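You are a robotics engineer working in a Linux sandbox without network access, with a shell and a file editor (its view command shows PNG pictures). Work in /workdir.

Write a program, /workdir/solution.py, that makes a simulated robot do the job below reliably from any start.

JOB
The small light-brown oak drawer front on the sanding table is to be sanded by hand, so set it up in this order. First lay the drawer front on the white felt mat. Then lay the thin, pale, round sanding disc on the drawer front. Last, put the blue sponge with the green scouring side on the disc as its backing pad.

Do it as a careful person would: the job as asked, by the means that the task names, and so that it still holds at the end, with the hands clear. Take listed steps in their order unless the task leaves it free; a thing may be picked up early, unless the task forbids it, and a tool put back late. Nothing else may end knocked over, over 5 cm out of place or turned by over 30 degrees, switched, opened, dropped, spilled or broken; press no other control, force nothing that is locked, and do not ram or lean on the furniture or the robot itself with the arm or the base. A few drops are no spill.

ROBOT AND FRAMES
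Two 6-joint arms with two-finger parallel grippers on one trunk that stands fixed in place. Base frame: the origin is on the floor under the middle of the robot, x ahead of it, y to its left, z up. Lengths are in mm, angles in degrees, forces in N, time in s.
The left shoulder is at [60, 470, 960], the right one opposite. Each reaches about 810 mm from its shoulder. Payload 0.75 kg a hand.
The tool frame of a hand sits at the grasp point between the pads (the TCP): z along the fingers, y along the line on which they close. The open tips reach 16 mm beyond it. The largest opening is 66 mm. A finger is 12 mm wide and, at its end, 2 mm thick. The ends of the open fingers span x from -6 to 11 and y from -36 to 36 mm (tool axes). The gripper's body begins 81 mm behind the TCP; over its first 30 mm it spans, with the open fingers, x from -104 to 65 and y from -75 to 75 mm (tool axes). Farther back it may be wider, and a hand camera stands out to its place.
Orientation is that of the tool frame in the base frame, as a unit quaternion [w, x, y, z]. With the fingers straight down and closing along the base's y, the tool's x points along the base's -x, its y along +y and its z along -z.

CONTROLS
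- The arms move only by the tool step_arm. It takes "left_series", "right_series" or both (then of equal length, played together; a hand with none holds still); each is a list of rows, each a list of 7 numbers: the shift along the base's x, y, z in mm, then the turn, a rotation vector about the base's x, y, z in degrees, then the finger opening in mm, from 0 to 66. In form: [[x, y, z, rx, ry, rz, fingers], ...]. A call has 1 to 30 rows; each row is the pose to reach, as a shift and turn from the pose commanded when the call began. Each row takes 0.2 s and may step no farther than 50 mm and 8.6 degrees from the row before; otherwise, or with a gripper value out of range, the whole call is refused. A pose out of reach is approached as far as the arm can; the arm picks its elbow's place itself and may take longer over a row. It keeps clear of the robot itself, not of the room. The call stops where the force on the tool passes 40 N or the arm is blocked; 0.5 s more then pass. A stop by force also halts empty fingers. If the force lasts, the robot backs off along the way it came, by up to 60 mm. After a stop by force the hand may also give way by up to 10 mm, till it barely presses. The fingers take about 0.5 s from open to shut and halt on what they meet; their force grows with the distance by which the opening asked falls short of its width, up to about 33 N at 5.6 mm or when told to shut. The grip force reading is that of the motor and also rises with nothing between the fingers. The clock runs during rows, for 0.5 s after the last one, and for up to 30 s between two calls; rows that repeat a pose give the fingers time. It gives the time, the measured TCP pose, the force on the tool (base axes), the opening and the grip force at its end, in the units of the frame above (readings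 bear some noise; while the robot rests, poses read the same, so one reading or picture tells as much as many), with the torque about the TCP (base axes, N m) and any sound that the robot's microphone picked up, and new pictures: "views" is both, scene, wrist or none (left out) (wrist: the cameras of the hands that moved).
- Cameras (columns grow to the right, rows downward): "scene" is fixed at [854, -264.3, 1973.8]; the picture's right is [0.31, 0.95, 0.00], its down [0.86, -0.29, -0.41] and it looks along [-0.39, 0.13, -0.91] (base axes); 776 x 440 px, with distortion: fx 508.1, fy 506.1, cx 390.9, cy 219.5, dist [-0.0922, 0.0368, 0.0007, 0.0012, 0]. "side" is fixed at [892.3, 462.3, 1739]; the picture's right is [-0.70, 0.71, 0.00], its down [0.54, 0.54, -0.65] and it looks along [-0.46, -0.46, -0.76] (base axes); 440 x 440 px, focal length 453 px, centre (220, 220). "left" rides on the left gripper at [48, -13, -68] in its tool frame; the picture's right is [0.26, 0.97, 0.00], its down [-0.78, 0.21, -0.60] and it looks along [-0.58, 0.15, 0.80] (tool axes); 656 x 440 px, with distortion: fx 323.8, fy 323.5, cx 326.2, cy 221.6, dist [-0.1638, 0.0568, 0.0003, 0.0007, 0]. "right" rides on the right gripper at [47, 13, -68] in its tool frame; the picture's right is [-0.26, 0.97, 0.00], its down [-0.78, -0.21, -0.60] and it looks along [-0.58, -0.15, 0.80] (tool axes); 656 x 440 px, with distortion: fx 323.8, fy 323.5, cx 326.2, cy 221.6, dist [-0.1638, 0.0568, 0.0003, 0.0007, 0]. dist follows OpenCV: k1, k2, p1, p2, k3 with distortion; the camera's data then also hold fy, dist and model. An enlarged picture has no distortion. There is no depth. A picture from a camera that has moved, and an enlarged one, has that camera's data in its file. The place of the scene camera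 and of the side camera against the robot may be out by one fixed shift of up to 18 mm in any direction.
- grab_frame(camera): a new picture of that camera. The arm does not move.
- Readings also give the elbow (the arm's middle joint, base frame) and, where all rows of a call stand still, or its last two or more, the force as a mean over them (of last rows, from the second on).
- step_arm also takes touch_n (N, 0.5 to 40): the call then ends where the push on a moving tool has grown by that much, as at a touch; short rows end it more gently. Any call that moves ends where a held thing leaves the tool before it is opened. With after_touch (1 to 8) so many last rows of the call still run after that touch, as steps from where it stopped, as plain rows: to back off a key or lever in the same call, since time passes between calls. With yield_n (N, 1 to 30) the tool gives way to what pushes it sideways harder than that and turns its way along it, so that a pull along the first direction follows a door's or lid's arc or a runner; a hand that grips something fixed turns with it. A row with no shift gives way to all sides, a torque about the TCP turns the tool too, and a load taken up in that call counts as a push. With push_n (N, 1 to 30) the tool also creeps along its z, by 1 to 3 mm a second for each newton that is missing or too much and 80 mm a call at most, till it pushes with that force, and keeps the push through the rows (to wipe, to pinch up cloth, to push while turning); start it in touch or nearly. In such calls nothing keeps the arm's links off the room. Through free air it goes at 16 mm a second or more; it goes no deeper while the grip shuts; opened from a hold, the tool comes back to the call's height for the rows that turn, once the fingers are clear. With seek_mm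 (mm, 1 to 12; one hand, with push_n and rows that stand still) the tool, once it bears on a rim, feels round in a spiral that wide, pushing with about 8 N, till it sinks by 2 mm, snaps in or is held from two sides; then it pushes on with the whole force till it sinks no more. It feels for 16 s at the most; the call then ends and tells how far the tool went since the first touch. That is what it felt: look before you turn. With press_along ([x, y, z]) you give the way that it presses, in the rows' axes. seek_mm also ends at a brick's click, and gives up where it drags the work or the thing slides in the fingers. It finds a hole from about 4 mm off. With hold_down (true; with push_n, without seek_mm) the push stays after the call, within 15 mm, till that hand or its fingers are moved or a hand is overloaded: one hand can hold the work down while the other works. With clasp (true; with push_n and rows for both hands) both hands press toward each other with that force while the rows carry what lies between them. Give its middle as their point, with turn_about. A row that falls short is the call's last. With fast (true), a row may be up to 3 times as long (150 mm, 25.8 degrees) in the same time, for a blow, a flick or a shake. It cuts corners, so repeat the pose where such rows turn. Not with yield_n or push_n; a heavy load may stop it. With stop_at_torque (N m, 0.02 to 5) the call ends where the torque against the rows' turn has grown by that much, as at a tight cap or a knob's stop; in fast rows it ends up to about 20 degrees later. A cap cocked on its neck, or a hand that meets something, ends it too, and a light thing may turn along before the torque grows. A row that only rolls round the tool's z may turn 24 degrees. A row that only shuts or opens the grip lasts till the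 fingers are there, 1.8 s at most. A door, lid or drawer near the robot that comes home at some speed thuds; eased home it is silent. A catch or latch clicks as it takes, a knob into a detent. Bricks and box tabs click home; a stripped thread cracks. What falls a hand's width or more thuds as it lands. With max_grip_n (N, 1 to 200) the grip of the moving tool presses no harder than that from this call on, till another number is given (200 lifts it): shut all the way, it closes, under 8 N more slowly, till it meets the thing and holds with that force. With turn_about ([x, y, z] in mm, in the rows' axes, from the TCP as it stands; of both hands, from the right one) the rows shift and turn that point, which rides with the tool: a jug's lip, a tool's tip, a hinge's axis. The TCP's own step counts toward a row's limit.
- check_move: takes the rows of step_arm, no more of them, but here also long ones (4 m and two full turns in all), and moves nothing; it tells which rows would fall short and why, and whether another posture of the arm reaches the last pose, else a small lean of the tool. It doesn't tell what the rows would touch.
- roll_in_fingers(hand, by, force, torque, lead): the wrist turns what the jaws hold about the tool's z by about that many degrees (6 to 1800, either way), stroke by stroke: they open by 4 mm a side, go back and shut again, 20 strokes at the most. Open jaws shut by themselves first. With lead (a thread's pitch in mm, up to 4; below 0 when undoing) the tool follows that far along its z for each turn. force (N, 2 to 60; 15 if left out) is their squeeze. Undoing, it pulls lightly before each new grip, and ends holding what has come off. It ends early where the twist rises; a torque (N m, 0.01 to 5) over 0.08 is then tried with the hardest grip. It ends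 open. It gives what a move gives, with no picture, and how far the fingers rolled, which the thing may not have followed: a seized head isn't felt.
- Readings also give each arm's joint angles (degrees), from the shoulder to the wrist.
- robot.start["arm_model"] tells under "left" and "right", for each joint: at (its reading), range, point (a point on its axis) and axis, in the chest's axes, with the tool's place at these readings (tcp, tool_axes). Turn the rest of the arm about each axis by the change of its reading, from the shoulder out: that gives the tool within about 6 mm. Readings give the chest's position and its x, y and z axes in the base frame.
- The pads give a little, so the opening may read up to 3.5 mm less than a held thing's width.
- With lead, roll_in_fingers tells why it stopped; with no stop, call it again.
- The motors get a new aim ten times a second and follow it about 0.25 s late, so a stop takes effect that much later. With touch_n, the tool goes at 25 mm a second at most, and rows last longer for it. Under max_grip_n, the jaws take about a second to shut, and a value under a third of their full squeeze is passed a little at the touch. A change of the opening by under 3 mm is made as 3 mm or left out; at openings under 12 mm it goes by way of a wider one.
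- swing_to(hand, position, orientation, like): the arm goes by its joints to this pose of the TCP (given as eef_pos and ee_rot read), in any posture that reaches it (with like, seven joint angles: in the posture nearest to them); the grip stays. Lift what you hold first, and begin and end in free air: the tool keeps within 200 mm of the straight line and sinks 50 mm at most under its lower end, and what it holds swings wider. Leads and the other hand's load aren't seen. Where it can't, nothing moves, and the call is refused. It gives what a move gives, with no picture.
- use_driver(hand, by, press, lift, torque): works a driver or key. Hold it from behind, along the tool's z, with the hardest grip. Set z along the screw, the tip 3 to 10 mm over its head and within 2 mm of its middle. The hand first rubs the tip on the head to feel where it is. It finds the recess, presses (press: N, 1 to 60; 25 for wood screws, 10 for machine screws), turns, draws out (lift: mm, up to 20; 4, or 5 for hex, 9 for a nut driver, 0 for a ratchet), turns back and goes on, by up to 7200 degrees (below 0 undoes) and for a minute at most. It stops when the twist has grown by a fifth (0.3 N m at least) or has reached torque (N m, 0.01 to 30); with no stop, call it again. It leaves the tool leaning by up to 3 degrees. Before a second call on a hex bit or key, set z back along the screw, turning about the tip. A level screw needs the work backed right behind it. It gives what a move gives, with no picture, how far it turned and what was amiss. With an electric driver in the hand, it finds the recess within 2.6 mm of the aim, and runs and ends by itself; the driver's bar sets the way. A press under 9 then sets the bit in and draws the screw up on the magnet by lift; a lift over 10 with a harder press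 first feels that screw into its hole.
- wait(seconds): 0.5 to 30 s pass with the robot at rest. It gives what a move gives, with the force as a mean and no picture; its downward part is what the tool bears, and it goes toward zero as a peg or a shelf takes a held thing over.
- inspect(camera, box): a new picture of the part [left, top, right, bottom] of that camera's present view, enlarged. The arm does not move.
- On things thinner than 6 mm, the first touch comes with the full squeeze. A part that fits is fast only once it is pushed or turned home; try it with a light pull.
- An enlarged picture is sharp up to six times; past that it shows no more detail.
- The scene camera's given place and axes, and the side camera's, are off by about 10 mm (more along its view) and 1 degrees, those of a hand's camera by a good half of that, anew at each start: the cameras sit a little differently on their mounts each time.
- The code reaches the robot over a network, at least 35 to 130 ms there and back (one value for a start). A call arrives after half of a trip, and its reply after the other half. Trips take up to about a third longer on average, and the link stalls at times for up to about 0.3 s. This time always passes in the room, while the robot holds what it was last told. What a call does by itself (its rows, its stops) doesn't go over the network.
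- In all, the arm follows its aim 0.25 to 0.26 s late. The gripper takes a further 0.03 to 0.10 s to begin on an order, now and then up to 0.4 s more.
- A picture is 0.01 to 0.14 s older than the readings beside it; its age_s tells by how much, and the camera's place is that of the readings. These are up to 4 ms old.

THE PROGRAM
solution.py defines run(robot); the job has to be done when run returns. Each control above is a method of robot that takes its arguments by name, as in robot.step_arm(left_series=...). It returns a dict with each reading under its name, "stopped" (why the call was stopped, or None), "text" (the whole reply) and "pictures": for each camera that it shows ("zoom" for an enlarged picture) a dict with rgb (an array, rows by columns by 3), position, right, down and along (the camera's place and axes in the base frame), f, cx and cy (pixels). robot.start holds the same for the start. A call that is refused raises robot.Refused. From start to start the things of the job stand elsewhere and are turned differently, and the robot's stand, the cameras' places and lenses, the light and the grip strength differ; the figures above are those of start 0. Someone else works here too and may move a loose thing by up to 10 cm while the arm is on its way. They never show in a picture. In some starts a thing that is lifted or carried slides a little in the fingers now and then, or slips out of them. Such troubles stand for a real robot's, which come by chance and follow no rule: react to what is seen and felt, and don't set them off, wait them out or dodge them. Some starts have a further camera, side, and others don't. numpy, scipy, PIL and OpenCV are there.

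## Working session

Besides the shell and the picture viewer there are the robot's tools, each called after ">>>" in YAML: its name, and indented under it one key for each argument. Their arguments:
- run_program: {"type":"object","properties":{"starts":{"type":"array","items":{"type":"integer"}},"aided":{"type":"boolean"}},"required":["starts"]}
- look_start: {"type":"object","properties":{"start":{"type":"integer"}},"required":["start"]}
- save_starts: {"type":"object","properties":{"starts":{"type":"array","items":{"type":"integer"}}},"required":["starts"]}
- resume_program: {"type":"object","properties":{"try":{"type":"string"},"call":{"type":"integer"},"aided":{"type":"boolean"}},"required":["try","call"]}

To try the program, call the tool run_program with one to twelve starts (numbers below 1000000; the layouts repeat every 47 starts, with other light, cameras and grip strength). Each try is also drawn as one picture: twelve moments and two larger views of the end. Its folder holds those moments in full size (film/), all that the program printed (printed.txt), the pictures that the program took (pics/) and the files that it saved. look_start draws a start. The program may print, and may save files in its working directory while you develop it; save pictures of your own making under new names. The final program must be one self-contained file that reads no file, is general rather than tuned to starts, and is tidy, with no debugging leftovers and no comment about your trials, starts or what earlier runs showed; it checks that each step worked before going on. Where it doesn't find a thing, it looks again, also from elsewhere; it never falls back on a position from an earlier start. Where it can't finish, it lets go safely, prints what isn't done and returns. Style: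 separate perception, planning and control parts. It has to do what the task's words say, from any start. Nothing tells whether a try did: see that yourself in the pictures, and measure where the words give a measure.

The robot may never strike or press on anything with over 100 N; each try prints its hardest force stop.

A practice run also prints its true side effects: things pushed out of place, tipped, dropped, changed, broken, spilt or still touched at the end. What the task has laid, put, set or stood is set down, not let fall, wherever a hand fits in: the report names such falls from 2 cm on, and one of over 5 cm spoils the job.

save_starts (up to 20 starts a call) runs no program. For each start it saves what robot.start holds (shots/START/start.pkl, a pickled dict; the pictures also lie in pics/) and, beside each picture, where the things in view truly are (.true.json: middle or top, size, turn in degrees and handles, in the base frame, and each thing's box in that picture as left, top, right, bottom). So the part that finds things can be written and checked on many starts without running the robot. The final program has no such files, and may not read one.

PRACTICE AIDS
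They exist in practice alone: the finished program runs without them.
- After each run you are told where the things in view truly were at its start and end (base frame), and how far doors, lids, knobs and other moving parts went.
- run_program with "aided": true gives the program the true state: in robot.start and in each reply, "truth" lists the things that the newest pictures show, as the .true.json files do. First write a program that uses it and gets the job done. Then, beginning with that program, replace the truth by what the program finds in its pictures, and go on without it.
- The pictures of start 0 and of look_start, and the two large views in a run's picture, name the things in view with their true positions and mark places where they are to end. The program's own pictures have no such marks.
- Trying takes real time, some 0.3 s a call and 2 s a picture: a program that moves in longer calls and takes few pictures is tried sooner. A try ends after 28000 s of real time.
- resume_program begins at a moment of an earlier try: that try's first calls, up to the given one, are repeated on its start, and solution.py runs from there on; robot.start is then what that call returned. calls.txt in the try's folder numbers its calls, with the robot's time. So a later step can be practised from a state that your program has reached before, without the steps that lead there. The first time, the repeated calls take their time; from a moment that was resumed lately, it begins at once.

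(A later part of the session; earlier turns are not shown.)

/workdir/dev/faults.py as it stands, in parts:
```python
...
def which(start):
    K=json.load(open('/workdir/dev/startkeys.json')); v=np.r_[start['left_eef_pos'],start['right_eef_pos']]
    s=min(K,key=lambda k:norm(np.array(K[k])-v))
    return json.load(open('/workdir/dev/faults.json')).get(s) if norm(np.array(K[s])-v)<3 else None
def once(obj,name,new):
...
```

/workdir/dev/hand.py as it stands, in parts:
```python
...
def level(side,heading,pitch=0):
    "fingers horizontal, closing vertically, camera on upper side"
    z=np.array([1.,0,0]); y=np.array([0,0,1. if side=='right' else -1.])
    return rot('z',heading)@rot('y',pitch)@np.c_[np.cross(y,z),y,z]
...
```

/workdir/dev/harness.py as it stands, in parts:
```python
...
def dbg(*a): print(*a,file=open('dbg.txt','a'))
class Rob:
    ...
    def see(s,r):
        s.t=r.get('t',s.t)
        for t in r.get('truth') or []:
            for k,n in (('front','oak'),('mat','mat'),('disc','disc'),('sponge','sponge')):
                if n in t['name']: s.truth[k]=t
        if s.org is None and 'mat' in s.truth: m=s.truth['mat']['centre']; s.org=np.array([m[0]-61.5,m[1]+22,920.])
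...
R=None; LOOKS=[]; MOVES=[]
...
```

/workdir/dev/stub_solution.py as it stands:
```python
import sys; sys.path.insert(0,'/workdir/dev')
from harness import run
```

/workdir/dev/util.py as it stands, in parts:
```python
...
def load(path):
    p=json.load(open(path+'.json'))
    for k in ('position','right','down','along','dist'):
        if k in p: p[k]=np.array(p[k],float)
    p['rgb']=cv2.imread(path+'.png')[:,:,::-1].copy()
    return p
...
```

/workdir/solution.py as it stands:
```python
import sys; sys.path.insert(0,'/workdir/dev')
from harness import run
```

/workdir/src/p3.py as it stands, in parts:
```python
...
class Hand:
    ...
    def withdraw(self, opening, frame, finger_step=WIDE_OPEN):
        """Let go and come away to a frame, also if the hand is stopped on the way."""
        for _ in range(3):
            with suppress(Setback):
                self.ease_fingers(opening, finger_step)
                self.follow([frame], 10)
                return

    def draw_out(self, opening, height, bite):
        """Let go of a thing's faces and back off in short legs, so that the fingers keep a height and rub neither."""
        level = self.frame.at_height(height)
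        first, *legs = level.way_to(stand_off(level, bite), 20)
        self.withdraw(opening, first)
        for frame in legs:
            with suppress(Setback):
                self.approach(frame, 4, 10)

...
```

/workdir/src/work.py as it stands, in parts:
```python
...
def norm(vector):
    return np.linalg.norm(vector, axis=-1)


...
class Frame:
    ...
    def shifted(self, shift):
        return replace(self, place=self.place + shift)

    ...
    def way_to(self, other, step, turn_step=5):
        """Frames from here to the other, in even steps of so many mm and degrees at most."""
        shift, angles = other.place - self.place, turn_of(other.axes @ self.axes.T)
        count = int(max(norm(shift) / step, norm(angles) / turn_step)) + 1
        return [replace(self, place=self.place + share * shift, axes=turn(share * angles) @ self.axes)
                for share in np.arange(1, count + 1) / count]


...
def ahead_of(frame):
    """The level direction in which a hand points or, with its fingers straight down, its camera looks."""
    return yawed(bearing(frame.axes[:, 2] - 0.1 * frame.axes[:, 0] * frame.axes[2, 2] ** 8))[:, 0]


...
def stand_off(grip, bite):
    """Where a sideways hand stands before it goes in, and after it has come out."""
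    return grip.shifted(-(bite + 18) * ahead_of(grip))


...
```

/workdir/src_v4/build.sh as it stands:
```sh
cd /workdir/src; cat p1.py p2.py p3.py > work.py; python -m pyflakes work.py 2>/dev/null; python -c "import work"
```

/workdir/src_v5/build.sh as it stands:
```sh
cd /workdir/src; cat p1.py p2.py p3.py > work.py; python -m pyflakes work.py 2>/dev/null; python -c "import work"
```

>>> run_program:
  starts: [9400,9447,9456,1423,965,9450]
  aided: true

```text
start 9400: the program ran to its end; ended at 184 s after 177 calls; force stops 0; side effects: none; picture: runs/048_start9400/film.png
truly, at the start (base frame, mm): oak drawer front middle [552.0, -208.0, 930.0], turned 8.0 degrees; clean filter mat middle [510.0, 35.0, 924.0], turned -90.0 degrees; new P240 sanding disc middle [615.0, 207.0, 921.0], turned -77.0 degrees; sponge middle [554.0, 353.0, 936.0]; emergency stop middle [688.0, -791.0, 870.0], slid to 0.0 (shut 0.0, open 6.0); zone selector middle [670.0, -826.0, 859.0], turned to 0.0 degrees (shut 0.0, open 90.0); vacuum selector middle [628.0, -887.0, 855.0], turned to 0.0 degrees (shut 0.0, open 60.0); yellow reset button middle [650.0, -859.0, 853.0], slid to -0.0 (shut 0.0, open 4.0); red stop button middle [610.0, -918.0, 849.0], slid to -0.0 (shut 0.0, open 4.0)
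truly, at the end (base frame, mm): oak drawer front middle [506.0, 34.0, 937.0], turned 0.0 degrees; clean filter mat middle [510.0, 35.0, 923.0], turned -90.0 degrees; new P240 sanding disc middle [498.0, 44.0, 946.0], turned -142.0 degrees; sponge middle [496.0, 39.0, 963.0]
truly, parts that move: emergency stop slides from 0 (shut) to 6 (open) mm: 0 at the start, 0 to 0 on the way, 0 at the end; zone selector turns from 0 (shut) to 90 (open) degrees: 0 at the start, 0 to 0 on the way, 0 at the end; vacuum selector turns from 0 (shut) to 60 (open) degrees: 0 at the start, 0 to 0 on the way, 0 at the end; yellow reset button slides from 0 (shut) to 4 (open) mm: -0 at the start, -0 to -0 on the way, -0 at the end; red stop button slides from 0 (shut) to 4 (open) mm: -0 at the start, -0 to -0 on the way, -0 at the end; fan filter louvre turns from 0 (shut) to 80 (open) degrees: -0 at the start, -0 to -0 on the way, -0 at the end; sander switch slides from 0 (shut) to 10 (open) mm: 0 at the start, 0 to 0 on the way, 0 at the end
Setback: the front isn't where it was
Done.

start 9447: the program ran to its end; ended at 179 s after 170 calls; force stops 0; side effects: none; picture: runs/048_start9447/film.png
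truly, at the start (base frame, mm): oak drawer front middle [552.0, -208.0, 930.0], turned 8.0 degrees; clean filter mat middle [510.0, 35.0, 924.0], turned -90.0 degrees; new P240 sanding disc middle [615.0, 207.0, 921.0], turned -77.0 degrees; sponge middle [554.0, 353.0, 936.0]; emergency stop middle [688.0, -791.0, 870.0], slid to 0.0 (shut 0.0, open 6.0); zone selector middle [670.0, -826.0, 859.0], turned to 0.0 degrees (shut 0.0, open 90.0); vacuum selector middle [628.0, -887.0, 855.0], turned to 0.0 degrees (shut 0.0, open 60.0); yellow reset button middle [651.0, -859.0, 853.0], slid to -0.0 (shut 0.0, open 4.0); red stop button middle [610.0, -918.0, 849.0], slid to -0.0 (shut 0.0, open 4.0); green start button middle [590.0, -949.0, 847.0], slid to -0.0 (shut 0.0, open 4.0)
truly, at the end (base frame, mm): oak drawer front middle [513.0, 32.0, 936.0], turned -1.0 degrees; clean filter mat middle [510.0, 35.0, 923.0], turned -90.0 degrees; new P240 sanding disc middle [507.0, 42.0, 945.0], turned -142.0 degrees; sponge middle [503.0, 44.0, 963.0]
truly, parts that move: emergency stop slides from 0 (shut) to 6 (open) mm: 0 at the start, 0 to 0 on the way, 0 at the end; zone selector turns from 0 (shut) to 90 (open) degrees: 0 at the start, 0 to 0 on the way, 0 at the end; vacuum selector turns from 0 (shut) to 60 (open) degrees: 0 at the start, 0 to 0 on the way, 0 at the end; yellow reset button slides from 0 (shut) to 4 (open) mm: -0 at the start, -0 to -0 on the way, -0 at the end; red stop button slides from 0 (shut) to 4 (open) mm: -0 at the start, -0 to -0 on the way, -0 at the end; green start button slides from 0 (shut) to 4 (open) mm: -0 at the start, -0 to -0 on the way, -0 at the end; fan filter louvre turns from 0 (shut) to 80 (open) degrees: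 -0 at the start, -0 to -0 on the way, -0 at the end; sander switch slides from 0 (shut) to 10 (open) mm: 0 at the start, 0 to 0 on the way, 0 at the end
Setback: the front isn't where it was
Done.

start 9456: the program ran to its end; ended at 168 s after 175 calls; force stops 0; side effects: none; picture: runs/048_start9456/film.png
truly, at the start (base frame, mm): oak drawer front middle [574.0, -212.0, 930.0], turned 92.0 degrees; clean filter mat middle [510.0, 35.0, 924.0], turned -90.0 degrees; new P240 sanding disc middle [622.0, 203.0, 921.0], turned 92.0 degrees; sponge middle [558.0, 434.0, 936.0]; emergency stop middle [688.0, -791.0, 870.0], slid to 0.0 (shut 0.0, open 6.0); zone selector middle [670.0, -826.0, 859.0], turned to 0.0 degrees (shut 0.0, open 90.0); vacuum selector middle [628.0, -887.0, 855.0], turned to 0.0 degrees (shut 0.0, open 60.0); yellow reset button middle [650.0, -859.0, 853.0], slid to -0.0 (shut 0.0, open 4.0); red stop button middle [610.0, -918.0, 849.0], slid to -0.0 (shut 0.0, open 4.0); green start button middle [590.0, -949.0, 847.0], slid to -0.0 (shut 0.0, open 4.0)
truly, at the end (base frame, mm): oak drawer front middle [512.0, 32.0, 936.0], turned 179.0 degrees; clean filter mat middle [510.0, 35.0, 923.0], turned -90.0 degrees; new P240 sanding disc middle [510.0, 30.0, 947.0], turned 27.0 degrees; sponge middle [508.0, 34.0, 965.0]
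truly, parts that move: emergency stop slides from 0 (shut) to 6 (open) mm: 0 at the start, 0 to 0 on the way, 0 at the end; zone selector turns from 0 (shut) to 90 (open) degrees: 0 at the start, 0 to 0 on the way, 0 at the end; vacuum selector turns from 0 (shut) to 60 (open) degrees: 0 at the start, 0 to 0 on the way, 0 at the end; yellow reset button slides from 0 (shut) to 4 (open) mm: -0 at the start, -0 to -0 on the way, -0 at the end; red stop button slides from 0 (shut) to 4 (open) mm: -0 at the start, -0 to -0 on the way, -0 at the end; green start button slides from 0 (shut) to 4 (open) mm: -0 at the start, -0 to -0 on the way, -0 at the end; sander switch slides from 0 (shut) to 10 (open) mm: 0 at the start, 0 to 0 on the way, 0 at the end
Done.

start 1423: the program ran to its end; ended at 146 s after 133 calls; force stops 0; side effects: none; picture: runs/048_start1423/film.png
truly, at the start (base frame, mm): oak drawer front middle [590.0, -297.0, 930.0], turned 0.0 degrees; clean filter mat middle [560.0, -65.0, 924.0], turned -90.0 degrees; new P240 sanding disc middle [619.0, 145.0, 921.0], turned -93.0 degrees; sponge middle [690.0, 329.0, 936.0]
truly, at the end (base frame, mm): oak drawer front middle [561.0, -67.0, 936.0], turned 0.0 degrees; clean filter mat middle [560.0, -64.0, 923.0], turned -90.0 degrees; new P240 sanding disc middle [560.0, -65.0, 947.0], turned -164.0 degrees; sponge middle [560.0, -61.0, 965.0]
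truly, parts that move: fan filter louvre turns from 0 (shut) to 80 (open) degrees: -0 at the start, -0 to -0 on the way, -0 at the end; sander switch slides from 0 (shut) to 10 (open) mm: 0 at the start, 0 to 0 on the way, 0 at the end
Done.

start 965: the program ran to its end; ended at 139 s after 144 calls; force stops 0; side effects: none; picture: runs/048_start965/film.png
truly, at the start (base frame, mm): oak drawer front middle [540.0, -247.0, 930.0], turned 0.0 degrees; clean filter mat middle [510.0, -15.0, 924.0], turned -90.0 degrees; new P240 sanding disc middle [520.0, 146.0, 921.0], turned -90.0 degrees; sponge middle [580.0, 276.0, 936.0]; emergency stop middle [688.0, -841.0, 870.0], slid to 0.0 (shut 0.0, open 6.0); zone selector middle [670.0, -876.0, 859.0], turned to 0.0 degrees (shut 0.0, open 90.0); vacuum selector middle [628.0, -937.0, 855.0], turned to 0.0 degrees (shut 0.0, open 60.0); yellow reset button middle [650.0, -909.0, 853.0], slid to -0.0 (shut 0.0, open 4.0); red stop button middle [610.0, -968.0, 849.0], slid to -0.0 (shut 0.0, open 4.0)
truly, at the end (base frame, mm): oak drawer front middle [509.0, -14.0, 936.0], turned 0.0 degrees; clean filter mat middle [510.0, -15.0, 923.0], turned -90.0 degrees; new P240 sanding disc middle [515.0, -15.0, 947.0], turned -165.0 degrees; sponge middle [515.0, -20.0, 965.0]
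truly, parts that move: emergency stop slides from 0 (shut) to 6 (open) mm: 0 at the start, 0 to 0 on the way, 0 at the end; zone selector turns from 0 (shut) to 90 (open) degrees: 0 at the start, 0 to 0 on the way, 0 at the end; vacuum selector turns from 0 (shut) to 60 (open) degrees: 0 at the start, 0 to 0 on the way, 0 at the end; yellow reset button slides from 0 (shut) to 4 (open) mm: -0 at the start, -0 to -0 on the way, -0 at the end; red stop button slides from 0 (shut) to 4 (open) mm: -0 at the start, -0 to -0 on the way, -0 at the end; fan filter louvre turns from 0 (shut) to 80 (open) degrees: -0 at the start, -0 to -0 on the way, -0 at the end; sander switch slides from 0 (shut) to 10 (open) mm: 0 at the start, 0 to 0 on the way, 0 at the end
Done.

start 9450: the program ran to its end; ended at 195 s after 202 calls; force stops 0; side effects: none; picture: runs/048_start9450/film.png
truly, at the start (base frame, mm): oak drawer front middle [497.0, -231.0, 930.0], turned 179.0 degrees; clean filter mat middle [460.0, -15.0, 924.0], turned -90.0 degrees; new P240 sanding disc middle [537.0, 225.0, 921.0], turned -136.0 degrees; sponge middle [509.0, 515.0, 936.0]
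truly, at the end (base frame, mm): oak drawer front middle [461.0, -13.0, 936.0], turned -180.0 degrees; clean filter mat middle [460.0, -15.0, 923.0], turned -90.0 degrees; new P240 sanding disc middle [463.0, -13.0, 947.0], turned 155.0 degrees; sponge middle [462.0, -16.0, 965.0]
truly, parts that move: sander switch slides from 0 (shut) to 10 (open) mm: 0 at the start, 0 to 0 on the way, 0 at the end
Setback: the front isn't where it was
Done.
```

```bash
cd /workdir; cp src_v5/work.py solution.py; for d in runs/048_start*; do echo $d; awk '/STEP carry_front/{p=1} /SURVEY/{p=0} p' $d/dbg.txt | awk '/follow C/{p=1} /travel/{p=0} p' | cut -c1-120; done
```

```text
runs/048_start1423
  follow C err [0.7 0.  2.9] #37 t36.9 r tip [-41.5 -23.6  13.6] op 16.8 gf 29.0 F [ -7 -15   4] q [  66   41   95   72 
  let_go (54, 66) #38 t38.1 r tip [-41.4 -24.   13.8] op 53.8 gf 0.1 F [1 2 0] q [  66   41   95   72  -74 -132]
  follow   err [-0.  -0.7 -7.3] #39 t39.1 r tip [-59.3 -24.3   8.7] op 53.8 gf 0.0 F [  8  14 -10] q [  68   40   97   7
  reach 1 err [-0.1  0.6  0.6] #40 t40.1 r tip [-77.1 -22.9  16.6] op 53.8 gf 0.0 F [  7  15 -10] q [  70   39   98   75
  reach 1 err [-1.4 -0.   1.5] #41 t41.2 r tip [-96.2 -23.5  17.5] op 53.8 gf 0.1 F [ 6 15 -9] q [  72   38  100   77  -
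  reach 1 err [ 1.1 -0.5 -1.1] #42 t42.2 r tip [-111.4  -23.9   14.9] op 53.8 gf 0.2 F [  6  15 -10] q [  74   38  101  
  follow   err [-0.5 -2.4  2.4] #43 t43.6 r tip [-111.9  -26.3  132.4] op 53.8 gf 0.1 F [ 0  0 -8] q [  74   23  100   8
runs/048_start9400
  follow C err [0.6 0.5 0.9] #74 t72.2 r tip [-50.5   2.6  11.3] op 16.5 gf 32.9 F [ -5 -23   3] q [  77   53   70   82 
  let_go (54, 66) #75 t73.5 r tip [-50.6   2.7  11.9] op 53.7 gf 0.1 F [2 5 0] q [  77   53   70   82  -79 -146]
  follow   err [-0.4 -0.4 -9.6] #76 t74.5 r tip [-68.6   2.2   6.4] op 53.7 gf 0.0 F [  6  23 -10] q [  78   52   72   8
  reach 1 err [-0.4  0.  -0.5] #77 t75.6 r tip [-86.4   2.7  15.5] op 53.7 gf 0.1 F [ 4 20 -9] q [  80   51   73   85  -
  reach 1 err [ 1.1 -0.6  0.6] #78 t76.6 r tip [-102.6    2.1   16.6] op 53.7 gf 0.1 F [ 5 23 -9] q [  82   50   74   85
  reach 1 err [ 0.3 -0.2 -0.1] #79 t77.7 r tip [-121.2    2.6   15.9] op 53.7 gf 0.0 F [ 4 22 -9] q [  84   50   75   86
  follow   err [-0.6 -1.9 -1.1] #80 t79.1 r tip [-121.7    0.7  128.9] op 53.7 gf 0.0 F [-2 -2 -8] q [  84   38   74   8
runs/048_start9447
  follow C err [0.4 0.3 3. ] #69 t68.6 r tip [-42.4   4.   13.6] op 16.5 gf 32.7 F [ -6 -25   4] q [  76   54   67   83 
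  let_go (54, 66) #70 t69.9 r tip [-42.4   3.7  15.1] op 53.4 gf 0.0 F [ 1  9 -1] q [  76   54   67   83  -79 -148]
  follow   err [ 0.2  0.8 -8.4] #71 t70.9 r tip [-59.9   5.2   7.6] op 53.4 gf 0.1 F [ 6 23 -8] q [  78   54   68   84  
  reach 1 err [-0.  -0.8  1.3] #72 t72.0 r tip [-77.9   4.   17.3] op 53.4 gf 0.2 F [  5  24 -10] q [  80   52   71   85
  reach 1 err [-0.3 -0.9 -0.3] #73 t73.0 r tip [-96.    4.3  15.7] op 53.4 gf 0.0 F [ 4 17 -5] q [  82   52   72   86  -
  reach 1 err [ 0.2 -0.   2.3] #74 t74.0 r tip [-113.2    5.6   18.3] op 53.4 gf 0.2 F [ 4 21 -9] q [  83   51   72   87
  follow   err [-0.1  0.5 -1.7] #75 t75.5 r tip [-113.3    6.1  128.3] op 53.4 gf 0.0 F [-2 -2 -8] q [  83   41   69   8
runs/048_start9450
  follow C err [0.5 1.1 3.8] #99 t94.2 r tip [-45.7 -22.   14.3] op 17.6 gf 33.1 F [-2 -6  3] q [  82   44   88   85  -8
  let_go (54, 66) #100 t95.4 r tip [-45.5 -22.3  14.9] op 53.5 gf 0.1 F [-1 -3  1] q [  82   44   88   85  -85 -138]
  follow   err [-0.1 -1.4 -6.8] #101 t96.3 r tip [-63.6 -23.2   9.2] op 53.5 gf 0.0 F [  3  16 -10] q [  84   44   89   
  reach 1 err [-0.2  0.2  2.4] #102 t97.3 r tip [-81.5 -21.5  18.4] op 53.5 gf 0.1 F [ 1 16 -9] q [  86   43   89   88  
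  reach 1 err [0.4 0.5 2.7] #103 t98.3 r tip [-98.6 -21.   18.7] op 53.5 gf 0.1 F [1 0 5] q [  88   43   89   89  -90 -1
  reach 1 err [ 0.3 -0.8 -1. ] #104 t99.2 r tip [-116.5  -22.1   15. ] op 53.5 gf 0.0 F [1 4 3] q [  91   43   89   91  
  follow   err [-0.4  0.3  0.6] #105 t100.8 r tip [-116.8  -21.7  130.6] op 53.5 gf 0.2 F [-1  1 -7] q [  91   30   87  
runs/048_start9456
  follow C err [-0.2 -1.   2.7] #53 t51.6 r tip [-42.4 -22.8  14.1] op 16.5 gf 33.0 F [ -5 -17   2] q [  74   53   69   
  let_go (54, 66) #54 t52.8 r tip [-42.3 -22.9  14.4] op 54.3 gf 0.1 F [ 2  7 -1] q [  74   53   69   82  -76 -147]
  follow   err [ 0.9 -1.3 -9.8] #55 t53.7 r tip [-59.2 -24.    6.2] op 54.3 gf 0.1 F [ 6 16 -9] q [  76   53   71   83  
  reach 1 err [-0.8 -0.5 -0. ] #56 t54.9 r tip [-78.7 -23.2  16. ] op 54.3 gf 0.0 F [ 6 21 -9] q [  78   51   72   83  -
  reach 1 err [-0.3  0.5  0.2] #57 t55.8 r tip [-95.9 -22.1  16.2] op 54.3 gf 0.0 F [ 6 18 -9] q [  80   51   73   85  -
  reach 1 err [ 0.3 -0.1  1.6] #58 t56.8 r tip [-113.1  -22.7   17.6] op 54.3 gf 0.0 F [ 4 19 -9] q [  81   50   74   86
  follow   err [-1.1  1.7 -1.2] #59 t58.1 r tip [-114.1  -20.9  128.8] op 54.3 gf 0.0 F [ 0  0 -7] q [  82   39   71   8
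runs/048_start965
  follow C err [0.5 0.6 2.8] #37 t35.1 r tip [-42.    7.6  13.5] op 16.3 gf 31.6 F [ -6 -14   3] q [  75   45   86   80 
  let_go (54, 66) #38 t36.2 r tip [-41.8   8.1  13.6] op 54.3 gf 0.0 F [ 2  6 -1] q [  75   45   86   80  -79 -138]
  follow   err [ 1.5 -1.6 -7.5] #39 t37.2 r tip [-58.3   6.1   8.5] op 54.3 gf 0.0 F [  6  18 -11] q [  77   45   87   8
  reach 1 err [-1.3 -0.3 -0.5] #40 t38.4 r tip [-78.8   7.3  15.5] op 54.3 gf 0.1 F [ 5 18 -9] q [  79   43   89   83  -
  reach 1 err [-0.7  1.   2.1] #41 t39.4 r tip [-96.    8.7  18.1] op 54.3 gf 0.0 F [ 3 16 -9] q [  81   43   89   84  -
  reach 1 err [ 0.4  0.3 -2.1] #42 t40.4 r tip [-112.7    8.    13.9] op 54.3 gf 0.0 F [  3  17 -10] q [  83   43   90  
  follow   err [-0.9 -0.4  1.5] #43 t41.7 r tip [-113.5    7.7  131.5] op 54.3 gf 0.0 F [ 0  0 -9] q [  83   30   88   8
```

```bash
cd /workdir; python - <<'E'
import json,pickle
def sub(f,a,b):
    s=open(f).read(); assert s.count(a)==1,(f,a,s.count(a)); open(f,'w').write(s.replace(a,b))
sub('src/p3.py','''        first, *legs = level.way_to(stand_off(level, bite), 20)
        self.withdraw(opening, first)
        for frame in legs:
''','''        first = level.shifted(-8 * ahead_of(level))
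        self.withdraw(opening, first)
        for frame in first.way_to(stand_off(level, bite), 22):
''')
open('dev/faults.py','a').write('''        if kind=='touch':    # a stop of the arm with the front in the hand, from a given y on
            armed=[True]; raw=R.r.step_arm
            def step_arm(f=f,armed=armed,raw=raw,**kw):
                L=R.last if hasattr(R,'last') else R.start
                if armed[0] and R.step=='carry_front' and 'right_series' in kw and L['right_grasp_force']>15 and L['right_eef_pos'][1]-R.org[1]>f[1]:
                    r=raw(touch_n=0.5,**kw)
                    if r['stopped']: armed[0]=False; dbg('TOUCH',r['stopped'])
                else: r=raw(**kw)
                R.n+=1; R.see(r); R.last=r; R.calls.append((R.n,'step_arm',kw,{a:b for a,b in r.items() if a!='pictures'})); return r
            R.step_arm=step_arm
''')
K=json.load(open('dev/startkeys.json')); print(sorted(map(int,K)))
json.dump({'0':[['touch',-50]],'9':[['touch',-110]],'3':[['drop','front',-70]]},open('dev/faults.json','w'))
E
sh src/build.sh; cp dev/stub_solution.py solution.py
```

```text
[0, 1, 2, 3, 4, 5, 6, 7, 8, 9, 10, 11, 12, 13, 14, 15, 16, 17, 18, 19, 20, 21, 22, 23, 24, 25, 26, 27, 28, 29, 30, 31, 32, 33]
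```

>>> run_program:
  starts: [0,9,3]
  aided: true

```text
start 0: the program crashed; ended at 25 s after 30 calls; force stops 0; side effects: none; picture: runs/049_start0/film.png
truly, at the start (base frame, mm): oak drawer front middle [552.0, -208.0, 930.0], turned 8.0 degrees; clean filter mat middle [510.0, 35.0, 924.0], turned -90.0 degrees; new P240 sanding disc middle [615.0, 207.0, 921.0], turned -77.0 degrees; sponge middle [554.0, 353.0, 936.0]; emergency stop middle [688.0, -791.0, 870.0], slid to 0.0 (shut 0.0, open 6.0); zone selector middle [670.0, -826.0, 859.0], turned to 0.0 degrees (shut 0.0, open 90.0); vacuum selector middle [628.0, -887.0, 855.0], turned to 0.0 degrees (shut 0.0, open 60.0); yellow reset button middle [651.0, -859.0, 853.0], slid to -0.0 (shut 0.0, open 4.0); red stop button middle [610.0, -918.0, 849.0], slid to -0.0 (shut 0.0, open 4.0); green start button middle [590.0, -949.0, 847.0], slid to -0.0 (shut 0.0, open 4.0)
truly, at the end (base frame, mm): oak drawer front middle [518.0, -155.0, 930.0], turned -2.0 degrees; clean filter mat middle [510.0, 35.0, 924.0], turned -90.0 degrees; new P240 sanding disc middle [615.0, 207.0, 921.0], turned -77.0 degrees; sponge middle [554.0, 353.0, 936.0]
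truly, parts that move: emergency stop slides from 0 (shut) to 6 (open) mm: 0 at the start, 0 to 0 on the way, 0 at the end; zone selector turns from 0 (shut) to 90 (open) degrees: 0 at the start, 0 to 0 on the way, 0 at the end; vacuum selector turns from 0 (shut) to 60 (open) degrees: 0 at the start, 0 to 0 on the way, 0 at the end; yellow reset button slides from 0 (shut) to 4 (open) mm: -0 at the start, -0 to -0 on the way, -0 at the end; red stop button slides from 0 (shut) to 4 (open) mm: -0 at the start, -0 to -0 on the way, -0 at the end; green start button slides from 0 (shut) to 4 (open) mm: -0 at the start, -0 to -0 on the way, -0 at the end
~~~~~~~^^^^^^^^^
  File "/workdir/dev/harness.py", line 31, in g
    r=f(*a,**k)
  File "/workdir/src/work.py", line 1068, in set_fingers
    self.send([self.command] * 3)
    ~~~~~~~~~^^^^^^^^^^^^^^^^^^^^
  File "/workdir/src/work.py", line 1007, in send
    reply = self.robot.step_arm(**{self.side + "_series": np.array(rows).tolist()})
  File "/workdir/dev/faults.py", line 70, in step_arm
    if armed[0] and R.step=='carry_front' and 'right_series' in kw and L['right_grasp_force']>15 and L['right_eef_pos'][1]-R.org[1]>f[1]:
                                                                       ~^^^^^^^^^^^^^^^^^^^^^
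KeyError: 'right_grasp_force'

During handling of the above exception, another exception occurred:

Traceback (most recent call last):
  File "/workdir/dev/harness.py", line 77, in run
    try: work.run(R)
         ~~~~~~~~^^^
  File "/workdir/src/work.py", line 1484, in run
    done = Job(robot).work()
  File "/workdir/src/work.py", line 1472, in work
    steps[done]()
    ~~~~~~~~~~~^^
  File "/workdir/src/work.py", line 1319, in lay_front
    self.carry_front(bite)
    ~~~~~~~~~~~~~~~~^^^^^^
  File "/workdir/dev/harness.py", line 31, in g
    r=f(*a,**k)
  File "/workdir/src/work.py", line 1370, in carry_front
    hand.draw_out(54, height, bite + 8)
    ~~~~~~~~~~~~~^^^^^^^^^^^^^^^^^^^^^^
  File "/workdir/src/work.py", line 1088, in draw_out
    self.withdraw(opening, first)
    ~~~~~~~~~~~~~^^^^^^^^^^^^^^^^
  File "/workdir/src/work.py", line 1080, in withdraw
    self.ease_fingers(opening, finger_step)
    ~~~~~~~~~~~~~~~~~^^^^^^^^^^^^^^^^^^^^^^
  File "/workdir/dev/harness.py", line 31, in g
    r=f(*a,**k)
  File "/workdir/src/work.py", line 1074, in ease_fingers
    self.send([self.resting_command()] * rows, finger_step)
    ~~~~~~~~~^^^^^^^^^^^^^^^^^^^^^^^^^^^^^^^^^^^^^^^^^^^^^^
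  File "/workdir/src/work.py", line 1007, in send
    reply = self.robot.step_arm(**{self.side + "_series": np.array(rows).tolist()})
  File "/workdir/dev/faults.py", line 70, in step_arm
    if armed[0] and R.step=='carry_front' and 'right_series' in kw and L['right_grasp_force']>15 and L['right_eef_pos'][1]-R.org[1]>f[1]:
                                                                       ~^^^^^^^^^^^^^^^^^^^^^
KeyError: 'right_grasp_force'

start 9: the program crashed; ended at 29 s after 30 calls; force stops 0; side effects: none; picture: runs/049_start9/film.png
truly, at the start (base frame, mm): oak drawer front middle [574.0, -212.0, 930.0], turned 92.0 degrees; clean filter mat middle [510.0, 35.0, 924.0], turned -90.0 degrees; new P240 sanding disc middle [622.0, 203.0, 921.0], turned 92.0 degrees; sponge middle [558.0, 434.0, 936.0]; emergency stop middle [688.0, -791.0, 870.0], slid to 0.0 (shut 0.0, open 6.0); zone selector middle [670.0, -826.0, 859.0], turned to 0.0 degrees (shut 0.0, open 90.0); vacuum selector middle [628.0, -887.0, 855.0], turned to 0.0 degrees (shut 0.0, open 60.0); yellow reset button middle [650.0, -859.0, 853.0], slid to -0.0 (shut 0.0, open 4.0); red stop button middle [610.0, -918.0, 849.0], slid to -0.0 (shut 0.0, open 4.0); green start button middle [590.0, -949.0, 847.0], slid to -0.0 (shut 0.0, open 4.0)
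truly, at the end (base frame, mm): oak drawer front middle [518.0, -151.0, 930.0], turned 179.0 degrees; clean filter mat middle [510.0, 35.0, 924.0], turned -90.0 degrees; new P240 sanding disc middle [622.0, 203.0, 921.0], turned 92.0 degrees; sponge middle [558.0, 434.0, 936.0]
truly, parts that move: emergency stop slides from 0 (shut) to 6 (open) mm: 0 at the start, 0 to 0 on the way, 0 at the end; zone selector turns from 0 (shut) to 90 (open) degrees: 0 at the start, 0 to 0 on the way, 0 at the end; vacuum selector turns from 0 (shut) to 60 (open) degrees: 0 at the start, 0 to 0 on the way, 0 at the end; yellow reset button slides from 0 (shut) to 4 (open) mm: -0 at the start, -0 to -0 on the way, -0 at the end; red stop button slides from 0 (shut) to 4 (open) mm: -0 at the start, -0 to -0 on the way, -0 at the end; green start button slides from 0 (shut) to 4 (open) mm: -0 at the start, -0 to -0 on the way, -0 at the end
~~~~~~~^^^^^^^^^
  File "/workdir/dev/harness.py", line 31, in g
    r=f(*a,**k)
  File "/workdir/src/work.py", line 1068, in set_fingers
    self.send([self.command] * 3)
    ~~~~~~~~~^^^^^^^^^^^^^^^^^^^^
  File "/workdir/src/work.py", line 1007, in send
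    reply = self.robot.step_arm(**{self.side + "_series": np.array(rows).tolist()})
  File "/workdir/dev/faults.py", line 70, in step_arm
    if armed[0] and R.step=='carry_front' and 'right_series' in kw and L['right_grasp_force']>15 and L['right_eef_pos'][1]-R.org[1]>f[1]:
                                                                       ~^^^^^^^^^^^^^^^^^^^^^
KeyError: 'right_grasp_force'

During handling of the above exception, another exception occurred:

Traceback (most recent call last):
  File "/workdir/dev/harness.py", line 77, in run
    try: work.run(R)
         ~~~~~~~~^^^
  File "/workdir/src/work.py", line 1484, in run
    done = Job(robot).work()
  File "/workdir/src/work.py", line 1472, in work
    steps[done]()
    ~~~~~~~~~~~^^
  File "/workdir/src/work.py", line 1319, in lay_front
    self.carry_front(bite)
    ~~~~~~~~~~~~~~~~^^^^^^
  File "/workdir/dev/harness.py", line 31, in g
    r=f(*a,**k)
  File "/workdir/src/work.py", line 1370, in carry_front
    hand.draw_out(54, height, bite + 8)
    ~~~~~~~~~~~~~^^^^^^^^^^^^^^^^^^^^^^
  File "/workdir/src/work.py", line 1088, in draw_out
    self.withdraw(opening, first)
    ~~~~~~~~~~~~~^^^^^^^^^^^^^^^^
  File "/workdir/src/work.py", line 1080, in withdraw
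    self.ease_fingers(opening, finger_step)
    ~~~~~~~~~~~~~~~~~^^^^^^^^^^^^^^^^^^^^^^
  File "/workdir/dev/harness.py", line 31, in g
    r=f(*a,**k)
  File "/workdir/src/work.py", line 1074, in ease_fingers
    self.send([self.resting_command()] * rows, finger_step)
    ~~~~~~~~~^^^^^^^^^^^^^^^^^^^^^^^^^^^^^^^^^^^^^^^^^^^^^^
  File "/workdir/src/work.py", line 1007, in send
    reply = self.robot.step_arm(**{self.side + "_series": np.array(rows).tolist()})
  File "/workdir/dev/faults.py", line 70, in step_arm
    if armed[0] and R.step=='carry_front' and 'right_series' in kw and L['right_grasp_force']>15 and L['right_eef_pos'][1]-R.org[1]>f[1]:
                                                                       ~^^^^^^^^^^^^^^^^^^^^^
KeyError: 'right_grasp_force'

start 3: the program ran to its end; ended at 202 s after 198 calls; force stops 0; side effects: none; picture: runs/049_start3/film.png
truly, at the start (base frame, mm): oak drawer front middle [497.0, -231.0, 930.0], turned 179.0 degrees; clean filter mat middle [460.0, -15.0, 924.0], turned -90.0 degrees; new P240 sanding disc middle [537.0, 225.0, 921.0], turned -136.0 degrees; sponge middle [509.0, 515.0, 936.0]; emergency stop middle [638.0, -841.0, 870.0], slid to 0.0 (shut 0.0, open 6.0); zone selector middle [620.0, -876.0, 859.0], turned to 0.0 degrees (shut 0.0, open 90.0); yellow reset button middle [600.0, -909.0, 853.0], slid to -0.0 (shut 0.0, open 4.0); vacuum selector middle [578.0, -937.0, 855.0], turned to 0.0 degrees (shut 0.0, open 60.0); red stop button middle [560.0, -968.0, 849.0], slid to -0.0 (shut 0.0, open 4.0)
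truly, at the end (base frame, mm): oak drawer front middle [463.0, -17.0, 936.0], turned 179.0 degrees; clean filter mat middle [460.0, -15.0, 923.0], turned -90.0 degrees; new P240 sanding disc middle [464.0, -17.0, 948.0], turned 155.0 degrees; sponge middle [466.0, -18.0, 965.0]
truly, parts that move: emergency stop slides from 0 (shut) to 6 (open) mm: 0 at the start, 0 to 0 on the way, 0 at the end; zone selector turns from 0 (shut) to 90 (open) degrees: 0 at the start, 0 to 0 on the way, 0 at the end; yellow reset button slides from 0 (shut) to 4 (open) mm: -0 at the start, -0 to -0 on the way, -0 at the end; vacuum selector turns from 0 (shut) to 60 (open) degrees: 0 at the start, 0 to 0 on the way, 0 at the end; red stop button slides from 0 (shut) to 4 (open) mm: -0 at the start, -0 to -0 on the way, -0 at the end; fan filter louvre turns from 0 (shut) to 80 (open) degrees: -0 at the start, -0 to -0 on the way, -0 at the end; sander switch slides from 0 (shut) to 10 (open) mm: 0 at the start, 0 to 0 on the way, 0 at the end
Setback: the right hand has lost its hold
Done.
```

```bash
cd /workdir; cp src_v5/work.py solution.py; for d in runs/049_start*; do echo $d; grep FAULTS $d/dbg.txt; awk '/STEP carry_front/{p=1} /STEP .*disc/{p=0} p' $d/dbg.txt | awk '/follow C|TOUCH|DROP|SURVEY/{p=1} /travel|disc/{p=0} p' | cut -c1-110; done
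```

```text
runs/049_start0
FAULTS [['touch', -50]]
runs/049_start3
FAULTS [['drop', 'front', -70]]
DROP ['drop', 'front', -70] [-40.2 -84.   23.8]
  let_go (54, 66) #54 t54.0 r tip [-120.8  -80.2    7.8] op 53.9 gf 0.1 F [ 1 -5  5] q [  91   37  105   91  -
  follow   err [-0.2  0.2 -1.1] #55 t54.8 r tip [-129.   -79.4    6.7] op 53.9 gf 0.1 F [  3 -12   6] q [  92 
  reach 1 err [ 0.8  0.5 -0.6] #56 t56.0 r tip [-149.1  -78.7    7.3] op 53.9 gf 0.0 F [  2 -12   6] q [  95  
  reach 3 err [-0.3  0.  -3. ] #59 t58.7 r tip [-171.1  -78.8    4.8] op 53.9 gf 0.1 F [-3  8 -9] q [  98   38
  reach 1 err [-0.3  0.5 -0.3] #60 t59.9 r tip [-192.1  -78.1    7.5] op 53.9 gf 0.1 F [ 2 -6 -2] q [ 101   38
PRINT #60 Setback: the right hand has lost its hold
  follow   err [-0.  -2.8 -0.6] #61 t61.3 r tip [-198.5  -64.6  129.4] op 53.9 gf 0.1 F [ 1  1 -8] q [ 102   2
SURVEY #62-70 t66.0
    mat [ 61.8 -21.9   0. ] yaw -0.0 true [ 61.5 -22. ] z[-1.  7.] yaw -90.0 tilt 90
    front [ 66.6 -87.    5.5] yaw -1.2 true [ 66.5 -87. ] z[ 5. 27.] yaw 179.0 tilt 0
  follow C err [0.4 1.  3.3] #95 t94.3 r tip [-40.  -20.6  14. ] op 16.4 gf 28.2 F [ -2 -17   3] q [  82   44 
  let_go (54, 66) #96 t95.5 r tip [-40.2 -20.5  15.2] op 54.2 gf 0.1 F [0 2 0] q [  82   44   88   84  -85 -13
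  follow   err [ 0.  -0.2 -4. ] #97 t96.2 r tip [-48.  -20.6  12. ] op 54.2 gf 0.1 F [ 3 16 -9] q [  83   44  
  reach 1 err [ 0.1 -1.2 -1. ] #98 t97.4 r tip [-68.9 -21.5  15. ] op 54.2 gf 0.1 F [  4  15 -10] q [  85   43
  reach 1 err [-1.2  0.5  0.9] #99 t98.6 r tip [-91.2 -19.6  16.9] op 54.2 gf 0.0 F [ 0 -3  1] q [  88   43   
  reach 1 err [0.8 1.4 1.1] #100 t99.6 r tip [-110.2  -18.5   17.1] op 54.2 gf 0.0 F [ 1 13 -8] q [  90   43  
  follow   err [ 0.1  2.8 -1.6] #101 t101.0 r tip [-110.1  -15.6  128.4] op 54.2 gf 0.1 F [-2  0 -8] q [  90  
SURVEY #102-109 t105.5
    mat [ 61.8 -21.9   0. ] yaw -0.0 true [ 61.5 -22. ] z[-1.  7.] yaw -90.0 tilt 90
    front [ 64.9 -23.7   5.5] yaw -0.7 true [ 64.5 -24. ] z[ 6. 27.] yaw 179.0 tilt 0
runs/049_start9
FAULTS [['touch', -110]]
```

```bash
cd /workdir; sed -i "s/L\['right_grasp_force'\]>15/L.get('right_grasp_force',0)>15/; s/L=R.last if hasattr(R,'last') else R.start/L=next((c[3] for c in R.calls[::-1] if 'right_grasp_force' in c[3]),R.start)/" dev/faults.py; cp dev/stub_solution.py solution.py
```

```text
(no output)
```

>>> run_program:
  starts: [0,9]
  aided: true

```text
start 0: the program ran to its end; ended at 157 s after 157 calls; force stops 0; side effects: none; picture: runs/050_start0/film.png
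truly, at the start (base frame, mm): oak drawer front middle [552.0, -208.0, 930.0], turned 8.0 degrees; clean filter mat middle [510.0, 35.0, 924.0], turned -90.0 degrees; new P240 sanding disc middle [615.0, 207.0, 921.0], turned -77.0 degrees; sponge middle [554.0, 353.0, 936.0]; emergency stop middle [688.0, -791.0, 870.0], slid to 0.0 (shut 0.0, open 6.0); zone selector middle [670.0, -826.0, 859.0], turned to 0.0 degrees (shut 0.0, open 90.0); vacuum selector middle [628.0, -887.0, 855.0], turned to 0.0 degrees (shut 0.0, open 60.0); yellow reset button middle [651.0, -859.0, 853.0], slid to -0.0 (shut 0.0, open 4.0); red stop button middle [610.0, -918.0, 849.0], slid to -0.0 (shut 0.0, open 4.0); green start button middle [590.0, -949.0, 847.0], slid to -0.0 (shut 0.0, open 4.0)
truly, at the end (base frame, mm): oak drawer front middle [509.0, 33.0, 936.0], turned -1.0 degrees; clean filter mat middle [509.0, 35.0, 923.0], turned -90.0 degrees; new P240 sanding disc middle [507.0, 37.0, 948.0], turned -133.0 degrees; sponge middle [505.0, 38.0, 965.0]
truly, parts that move: emergency stop slides from 0 (shut) to 6 (open) mm: 0 at the start, 0 to 0 on the way, 0 at the end; zone selector turns from 0 (shut) to 90 (open) degrees: 0 at the start, 0 to 0 on the way, 0 at the end; vacuum selector turns from 0 (shut) to 60 (open) degrees: 0 at the start, 0 to 0 on the way, 0 at the end; yellow reset button slides from 0 (shut) to 4 (open) mm: -0 at the start, -0 to -0 on the way, -0 at the end; red stop button slides from 0 (shut) to 4 (open) mm: -0 at the start, -0 to -0 on the way, -0 at the end; green start button slides from 0 (shut) to 4 (open) mm: -0 at the start, -0 to -0 on the way, -0 at the end; fan filter louvre turns from 0 (shut) to 80 (open) degrees: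 -0 at the start, -0 to -0 on the way, -0 at the end; sander switch slides from 0 (shut) to 10 (open) mm: 0 at the start, 0 to 0 on the way, 0 at the end
Setback: the right hand stopped in row 1 (right hand): the force on the tool changed by as much as was asked
Done.

start 9: the program ran to its end; ended at 216 s after 223 calls; force stops 1, the hardest at 40 N; side effects: none; picture: runs/050_start9/film.png
truly, at the start (base frame, mm): oak drawer front middle [574.0, -212.0, 930.0], turned 92.0 degrees; clean filter mat middle [510.0, 35.0, 924.0], turned -90.0 degrees; new P240 sanding disc middle [622.0, 203.0, 921.0], turned 92.0 degrees; sponge middle [558.0, 434.0, 936.0]; emergency stop middle [688.0, -791.0, 870.0], slid to 0.0 (shut 0.0, open 6.0); zone selector middle [670.0, -826.0, 859.0], turned to 0.0 degrees (shut 0.0, open 90.0); vacuum selector middle [628.0, -887.0, 855.0], turned to 0.0 degrees (shut 0.0, open 60.0); yellow reset button middle [650.0, -859.0, 853.0], slid to -0.0 (shut 0.0, open 4.0); red stop button middle [610.0, -918.0, 849.0], slid to -0.0 (shut 0.0, open 4.0); green start button middle [590.0, -949.0, 847.0], slid to -0.0 (shut 0.0, open 4.0)
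truly, at the end (base frame, mm): oak drawer front middle [511.0, 38.0, 936.0], turned -179.0 degrees; clean filter mat middle [509.0, 35.0, 923.0], turned -90.0 degrees; new P240 sanding disc middle [511.0, 38.0, 947.0], turned 31.0 degrees; sponge middle [507.0, 39.0, 965.0]
truly, parts that move: emergency stop slides from 0 (shut) to 6 (open) mm: 0 at the start, 0 to 0 on the way, 0 at the end; zone selector turns from 0 (shut) to 90 (open) degrees: 0 at the start, 0 to 0 on the way, 0 at the end; vacuum selector turns from 0 (shut) to 60 (open) degrees: 0 at the start, 0 to 0 on the way, 0 at the end; yellow reset button slides from 0 (shut) to 4 (open) mm: -0 at the start, -0 to -0 on the way, -0 at the end; red stop button slides from 0 (shut) to 4 (open) mm: -0 at the start, -0 to -0 on the way, -0 at the end; green start button slides from 0 (shut) to 4 (open) mm: -0 at the start, -0 to -0 on the way, -0 at the end; fan filter louvre turns from 0 (shut) to 80 (open) degrees: -0 at the start, -0 to -0 on the way, -0 at the end; sander switch slides from 0 (shut) to 10 (open) mm: 0 at the start, 0 to 0 on the way, 0 at the end
Setback: the right hand stopped in row 2 (right hand): the force on the tool changed by as much as was asked
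Setback: the right hand stopped in row 2 (right hand): the force on the tool passed its limit at 40 N (the readings are
Done.
```

```bash
cd /workdir; cp src_v5/work.py solution.py; for d in runs/050_start*; do echo $d; grep FAULTS $d/dbg.txt; awk '/STEP carry_front/{p=1} /STEP .*disc/{p=0} p' $d/dbg.txt | awk '/follow C|TOUCH|DROP|SURVEY/{p=1} /travel|disc/{p=0} p' | cut -c1-110; done
```

```text
runs/050_start0
FAULTS [['touch', -50]]
TOUCH stopped in row 1 (right hand): the force on the tool changed by as much as was asked; the commanded pose
  reach 1 err [-2.3 -1.5 -7.1] #51 t48.3 r tip [-43.3 -23.9  22.4] op 16.3 gf 32.6 F [-1 -1 -2] q [  76   51  
  follow C err [-0.5  1.5  3.3] #52 t49.5 r tip [-43.7 -22.3  16. ] op 16.3 gf 32.9 F [ -4 -25   1] q [  76   
  let_go (54, 66) #53 t50.6 r tip [-43.9 -20.2  20. ] op 54.3 gf 0.0 F [-1 -4  0] q [  76   53   69   82  -78 
  follow   err [-0.3  1.4 -1.5] #54 t51.4 r tip [-52.1 -20.9  14.5] op 54.3 gf 0.0 F [ 5 20 -7] q [  77   53  
  reach 1 err [-0.1  0.2 -2.2] #55 t52.6 r tip [-72.8 -21.9  13.8] op 54.3 gf 0.1 F [  6  24 -10] q [  79   52
  reach 1 err [-0.3 -0.1  0.4] #56 t53.8 r tip [-94.1 -22.1  16.4] op 54.3 gf 0.0 F [  5  24 -10] q [  81   51
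  reach 1 err [ 0.1  0.2 -0.7] #57 t55.0 r tip [-114.6  -21.6   15.3] op 54.3 gf 0.1 F [  3  23 -10] q [  83  
PRINT #57 Setback: the right hand stopped in row 1 (right hand): the force on the tool changed by as much as w
  follow   err [-0.8 -2.6 -0.1] #58 t56.4 r tip [-132.2  -11.9  129.9] op 54.3 gf 0.0 F [ 0 -2 -9] q [  84   3
SURVEY #59-67 t60.7
    mat [ 60.9 -21.8   0. ] yaw 0.0 true [ 61.5 -22. ] z[-1.  7.] yaw -90.0 tilt 90
    front [ 60.7 -23.9   5.5] yaw -1.1 true [ 60.5 -24. ] z[ 6. 27.] yaw -1.0 tilt 0
runs/050_start9
FAULTS [['touch', -110]]
TOUCH stopped in row 2 (right hand): the force on the tool changed by as much as was asked; the commanded pose
  follow C err [0.1 0.7 3.7] #51 t51.7 r tip [-43.2 -69.5  16.4] op 17.3 gf 33.4 F [ -6 -17   1] q [  72   45 
  let_go (54, 66) #52 t52.8 r tip [-42.9 -68.1  18.6] op 54.4 gf 0.1 F [ 3 10 -3] q [  72   45   84   79  -77 
  follow   err [ 0.1 -0.2 -3.6] #53 t53.6 r tip [-51.1 -69.6  12.4] op 54.4 gf 0.1 F [ 7 16 -9] q [  73   45  
  reach 1 err [0.7 0.  1.4] #54 t54.8 r tip [-71.5 -69.   17.4] op 54.4 gf 0.1 F [ 6 17 -9] q [  76   44   86 
  reach 1 err [ 0.4 -0.4 -0.2] #55 t56.0 r tip [-92.8 -69.2  15.8] op 54.4 gf 0.0 F [  5  15 -10] q [  78   43
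  reach 1 err [ 0.4 -0.1  1.1] #56 t57.1 r tip [-113.8  -68.6   17.1] op 54.4 gf 0.1 F [ 4 18 -9] q [  81   43
PRINT #56 Setback: the right hand stopped in row 2 (right hand): the force on the tool changed by as much as w
  follow   err [-0.3  1.1 -0.4] #57 t58.7 r tip [-84.5 -68.2 129.6] op 54.4 gf 0.2 F [ 1  1 -8] q [  79   28  
SURVEY #58-67 t63.0
    mat [ 60.7 -21.7   0. ] yaw 0.1 true [ 60.5 -22. ] z[-1.  7.] yaw -90.0 tilt 90
    front [ 63.8 -70.4   5.5] yaw -0.7 true [ 63.5 -71. ] z[ 6. 27.] yaw 179.0 tilt 0
  follow C err [-0.2  3.1  6.8] #95 t91.2 r tip [-42.4 -20.4  18.8] op 16.6 gf 33.0 F [-1 -5  0] q [  74   52 
  let_go (54, 66) #96 t92.3 r tip [-42.1 -18.5  20.3] op 54.4 gf 0.0 F [ 1  3 -1] q [  74   52   70   80  -76 
  follow   err [0.6 1.8 0.3] #97 t93.1 r tip [-49.7 -18.7  16.3] op 54.4 gf 0.1 F [ 6 17 -6] q [  75   52   71
  reach 2 err [0.4 1.5 2.5] #99 t95.2 r tip [-71.  -19.2  18.5] op 54.4 gf 0.1 F [ 0  2 -8] q [  77   51   72 
  reach 1 err [-0.3  0.7  1.9] #100 t96.3 r tip [-92.7 -20.4  17.9] op 54.4 gf 0.0 F [ 6 20 -9] q [  79   50  
  reach 1 err [-0.6 -0.7  1.1] #101 t97.5 r tip [-114.   -22.    17.1] op 54.4 gf 0.1 F [ 3 19 -9] q [  82   4
PRINT #101 Setback: the right hand stopped in row 2 (right hand): the force on the tool passed its limit at 40
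  follow   err [ 0.4  2.1 -0.4] #102 t99.1 r tip [-84.  -19.1 129.6] op 54.4 gf 0.1 F [-1  0 -7] q [  80   36 
SURVEY #103-111 t103.4
    mat [ 60.7 -21.7   0. ] yaw 0.1 true [ 60.5 -22. ] z[-1.  7.] yaw -90.0 tilt 90
    front [ 63.  -18.5   5.5] yaw 0.8 true [ 62.5 -19. ] z[ 5. 26.] yaw -179.0 tilt 0
```

```bash
cd /workdir; python - <<'E'
import glob,pickle,sys,numpy as np
sys.path.insert(0,'/workdir/src')
np.set_printoptions(precision=1,suppress=True,linewidth=200)
L=pickle.load(open('runs/050_start9/log.pkl','rb'))
for c in L['calls']:
    if 86<=c[0]<=95 and c[1]=='step_arm': print(c[0],len(c[2]['right_series']),np.array(c[2]['right_series'][-1]),np.array(c[3]['right_eef_pos']),np.array(c[3]['right_ft_force']),np.array(c[3]['right_joint angles'])[[1,3,4]],bool(c[3]['stopped']))
print()
out=[]
for f in sorted(glob.glob('runs/0[34][4-9]*/log.pkl')):
    for c in pickle.load(open(f,'rb'))['calls']:
        for s in ('left','right'):
            if c[1]=='step_arm' and s+'_series' in c[2]: out.append((np.linalg.norm(c[3][s+'_ft_force']).round(),f[5:-8],c[0],s,round(c[3][s+'_opening']),np.round(c[3][s+'_eef_pos']).tolist()))
out.sort(reverse=True); print(len(out)); [print(*o) for o in out[:14]]
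E
grep -n "#8[6-9] \|#9[0-4] " runs/050_start9/dbg.txt | cut -c1-150
```

```text
91 3 [ -3.8  50.1 -38.1  -2.7   2.6   0.8   0. ] [413.5  30.7 918.4] [ -6.  -20.2   0.3] [51.6 70.3 86.9] False
93 2 [ 5.5  0.5 45.7  2.9 -2.5  0.5  0. ] [417.1  33.3 921.4] [  4.9  21.6 -22. ] [51.8 69.8 85.8] False
94 2 [-3.8 -1.9 10.4  1.2 -0.3 -0.1  0. ] [416.5  31.6 918.9] [-3.4 -5.6 -1. ] [51.7 70.2 86.1] True
95 2 [ 0.7  2.4  2.9 -0.2 -1.9  0.5  0. ] [416.7  34.2 921.1] [-1.3 -5.3 -0.1] [52.  70.3 84.5] False

3119
34.0 037_start85 93 left 40 [683.0, 127.0, 946.0]
34.0 036_start40 115 left 40 [702.0, 152.0, 947.0]
33.0 037_start89 90 left 40 [632.0, 56.0, 940.0]
33.0 037_start132 93 left 0 [716.0, 201.0, 946.0]
32.0 046_start9400 237 right 17 [363.0, 39.0, 944.0]
32.0 046_start9400 93 right 16 [377.0, 44.0, 943.0]
32.0 037_start87 114 left 40 [684.0, 128.0, 949.0]
32.0 037_start40 99 left 40 [681.0, 125.0, 949.0]
32.0 037_start38 120 left 40 [682.0, 129.0, 943.0]
32.0 034_start1416 152 left 14 [474.0, -42.0, 1009.0]
31.0 038_start8 164 left 12 [483.0, -54.0, 1011.0]
31.0 038_start8 163 left 12 [486.0, -54.0, 1009.0]
31.0 038_start27 77 left 40 [626.0, 53.0, 952.0]
31.0 038_start21 23 right 42 [521.0, -182.0, 993.0]
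84:  confirm #86 None exp [ 60.7 -21.7   0. ] 0.34 8.0 true [ 60.5 -22. ] z[0. 8.] yaw -90.0 tilt 90
85:  follow   err [ -0.9  -2.9 -14. ] #91 t87.9 r tip [-45.2 -24.6  15.5] op 16.6 gf 33.3 F [ -6 -20   0] q [  74   52   70   83  -77 -148]
86:  confirm #92 front [ 58.1 -25.4   5.6] yaw -0.6 exp [ 59.6 -25.8   5.6] 0.47 1.0 true [ 59.5 -26. ] z[ 5. 40.] yaw 179.0 tilt 3
87:  reach 2 err [  0.6  -1.4 -13.3] #94 t90.1 r tip [-42.2 -23.4  16.2] op 16.6 gf 32.7 F [-3 -6 -1] q [  74   52   70   82  -76 -149]
```

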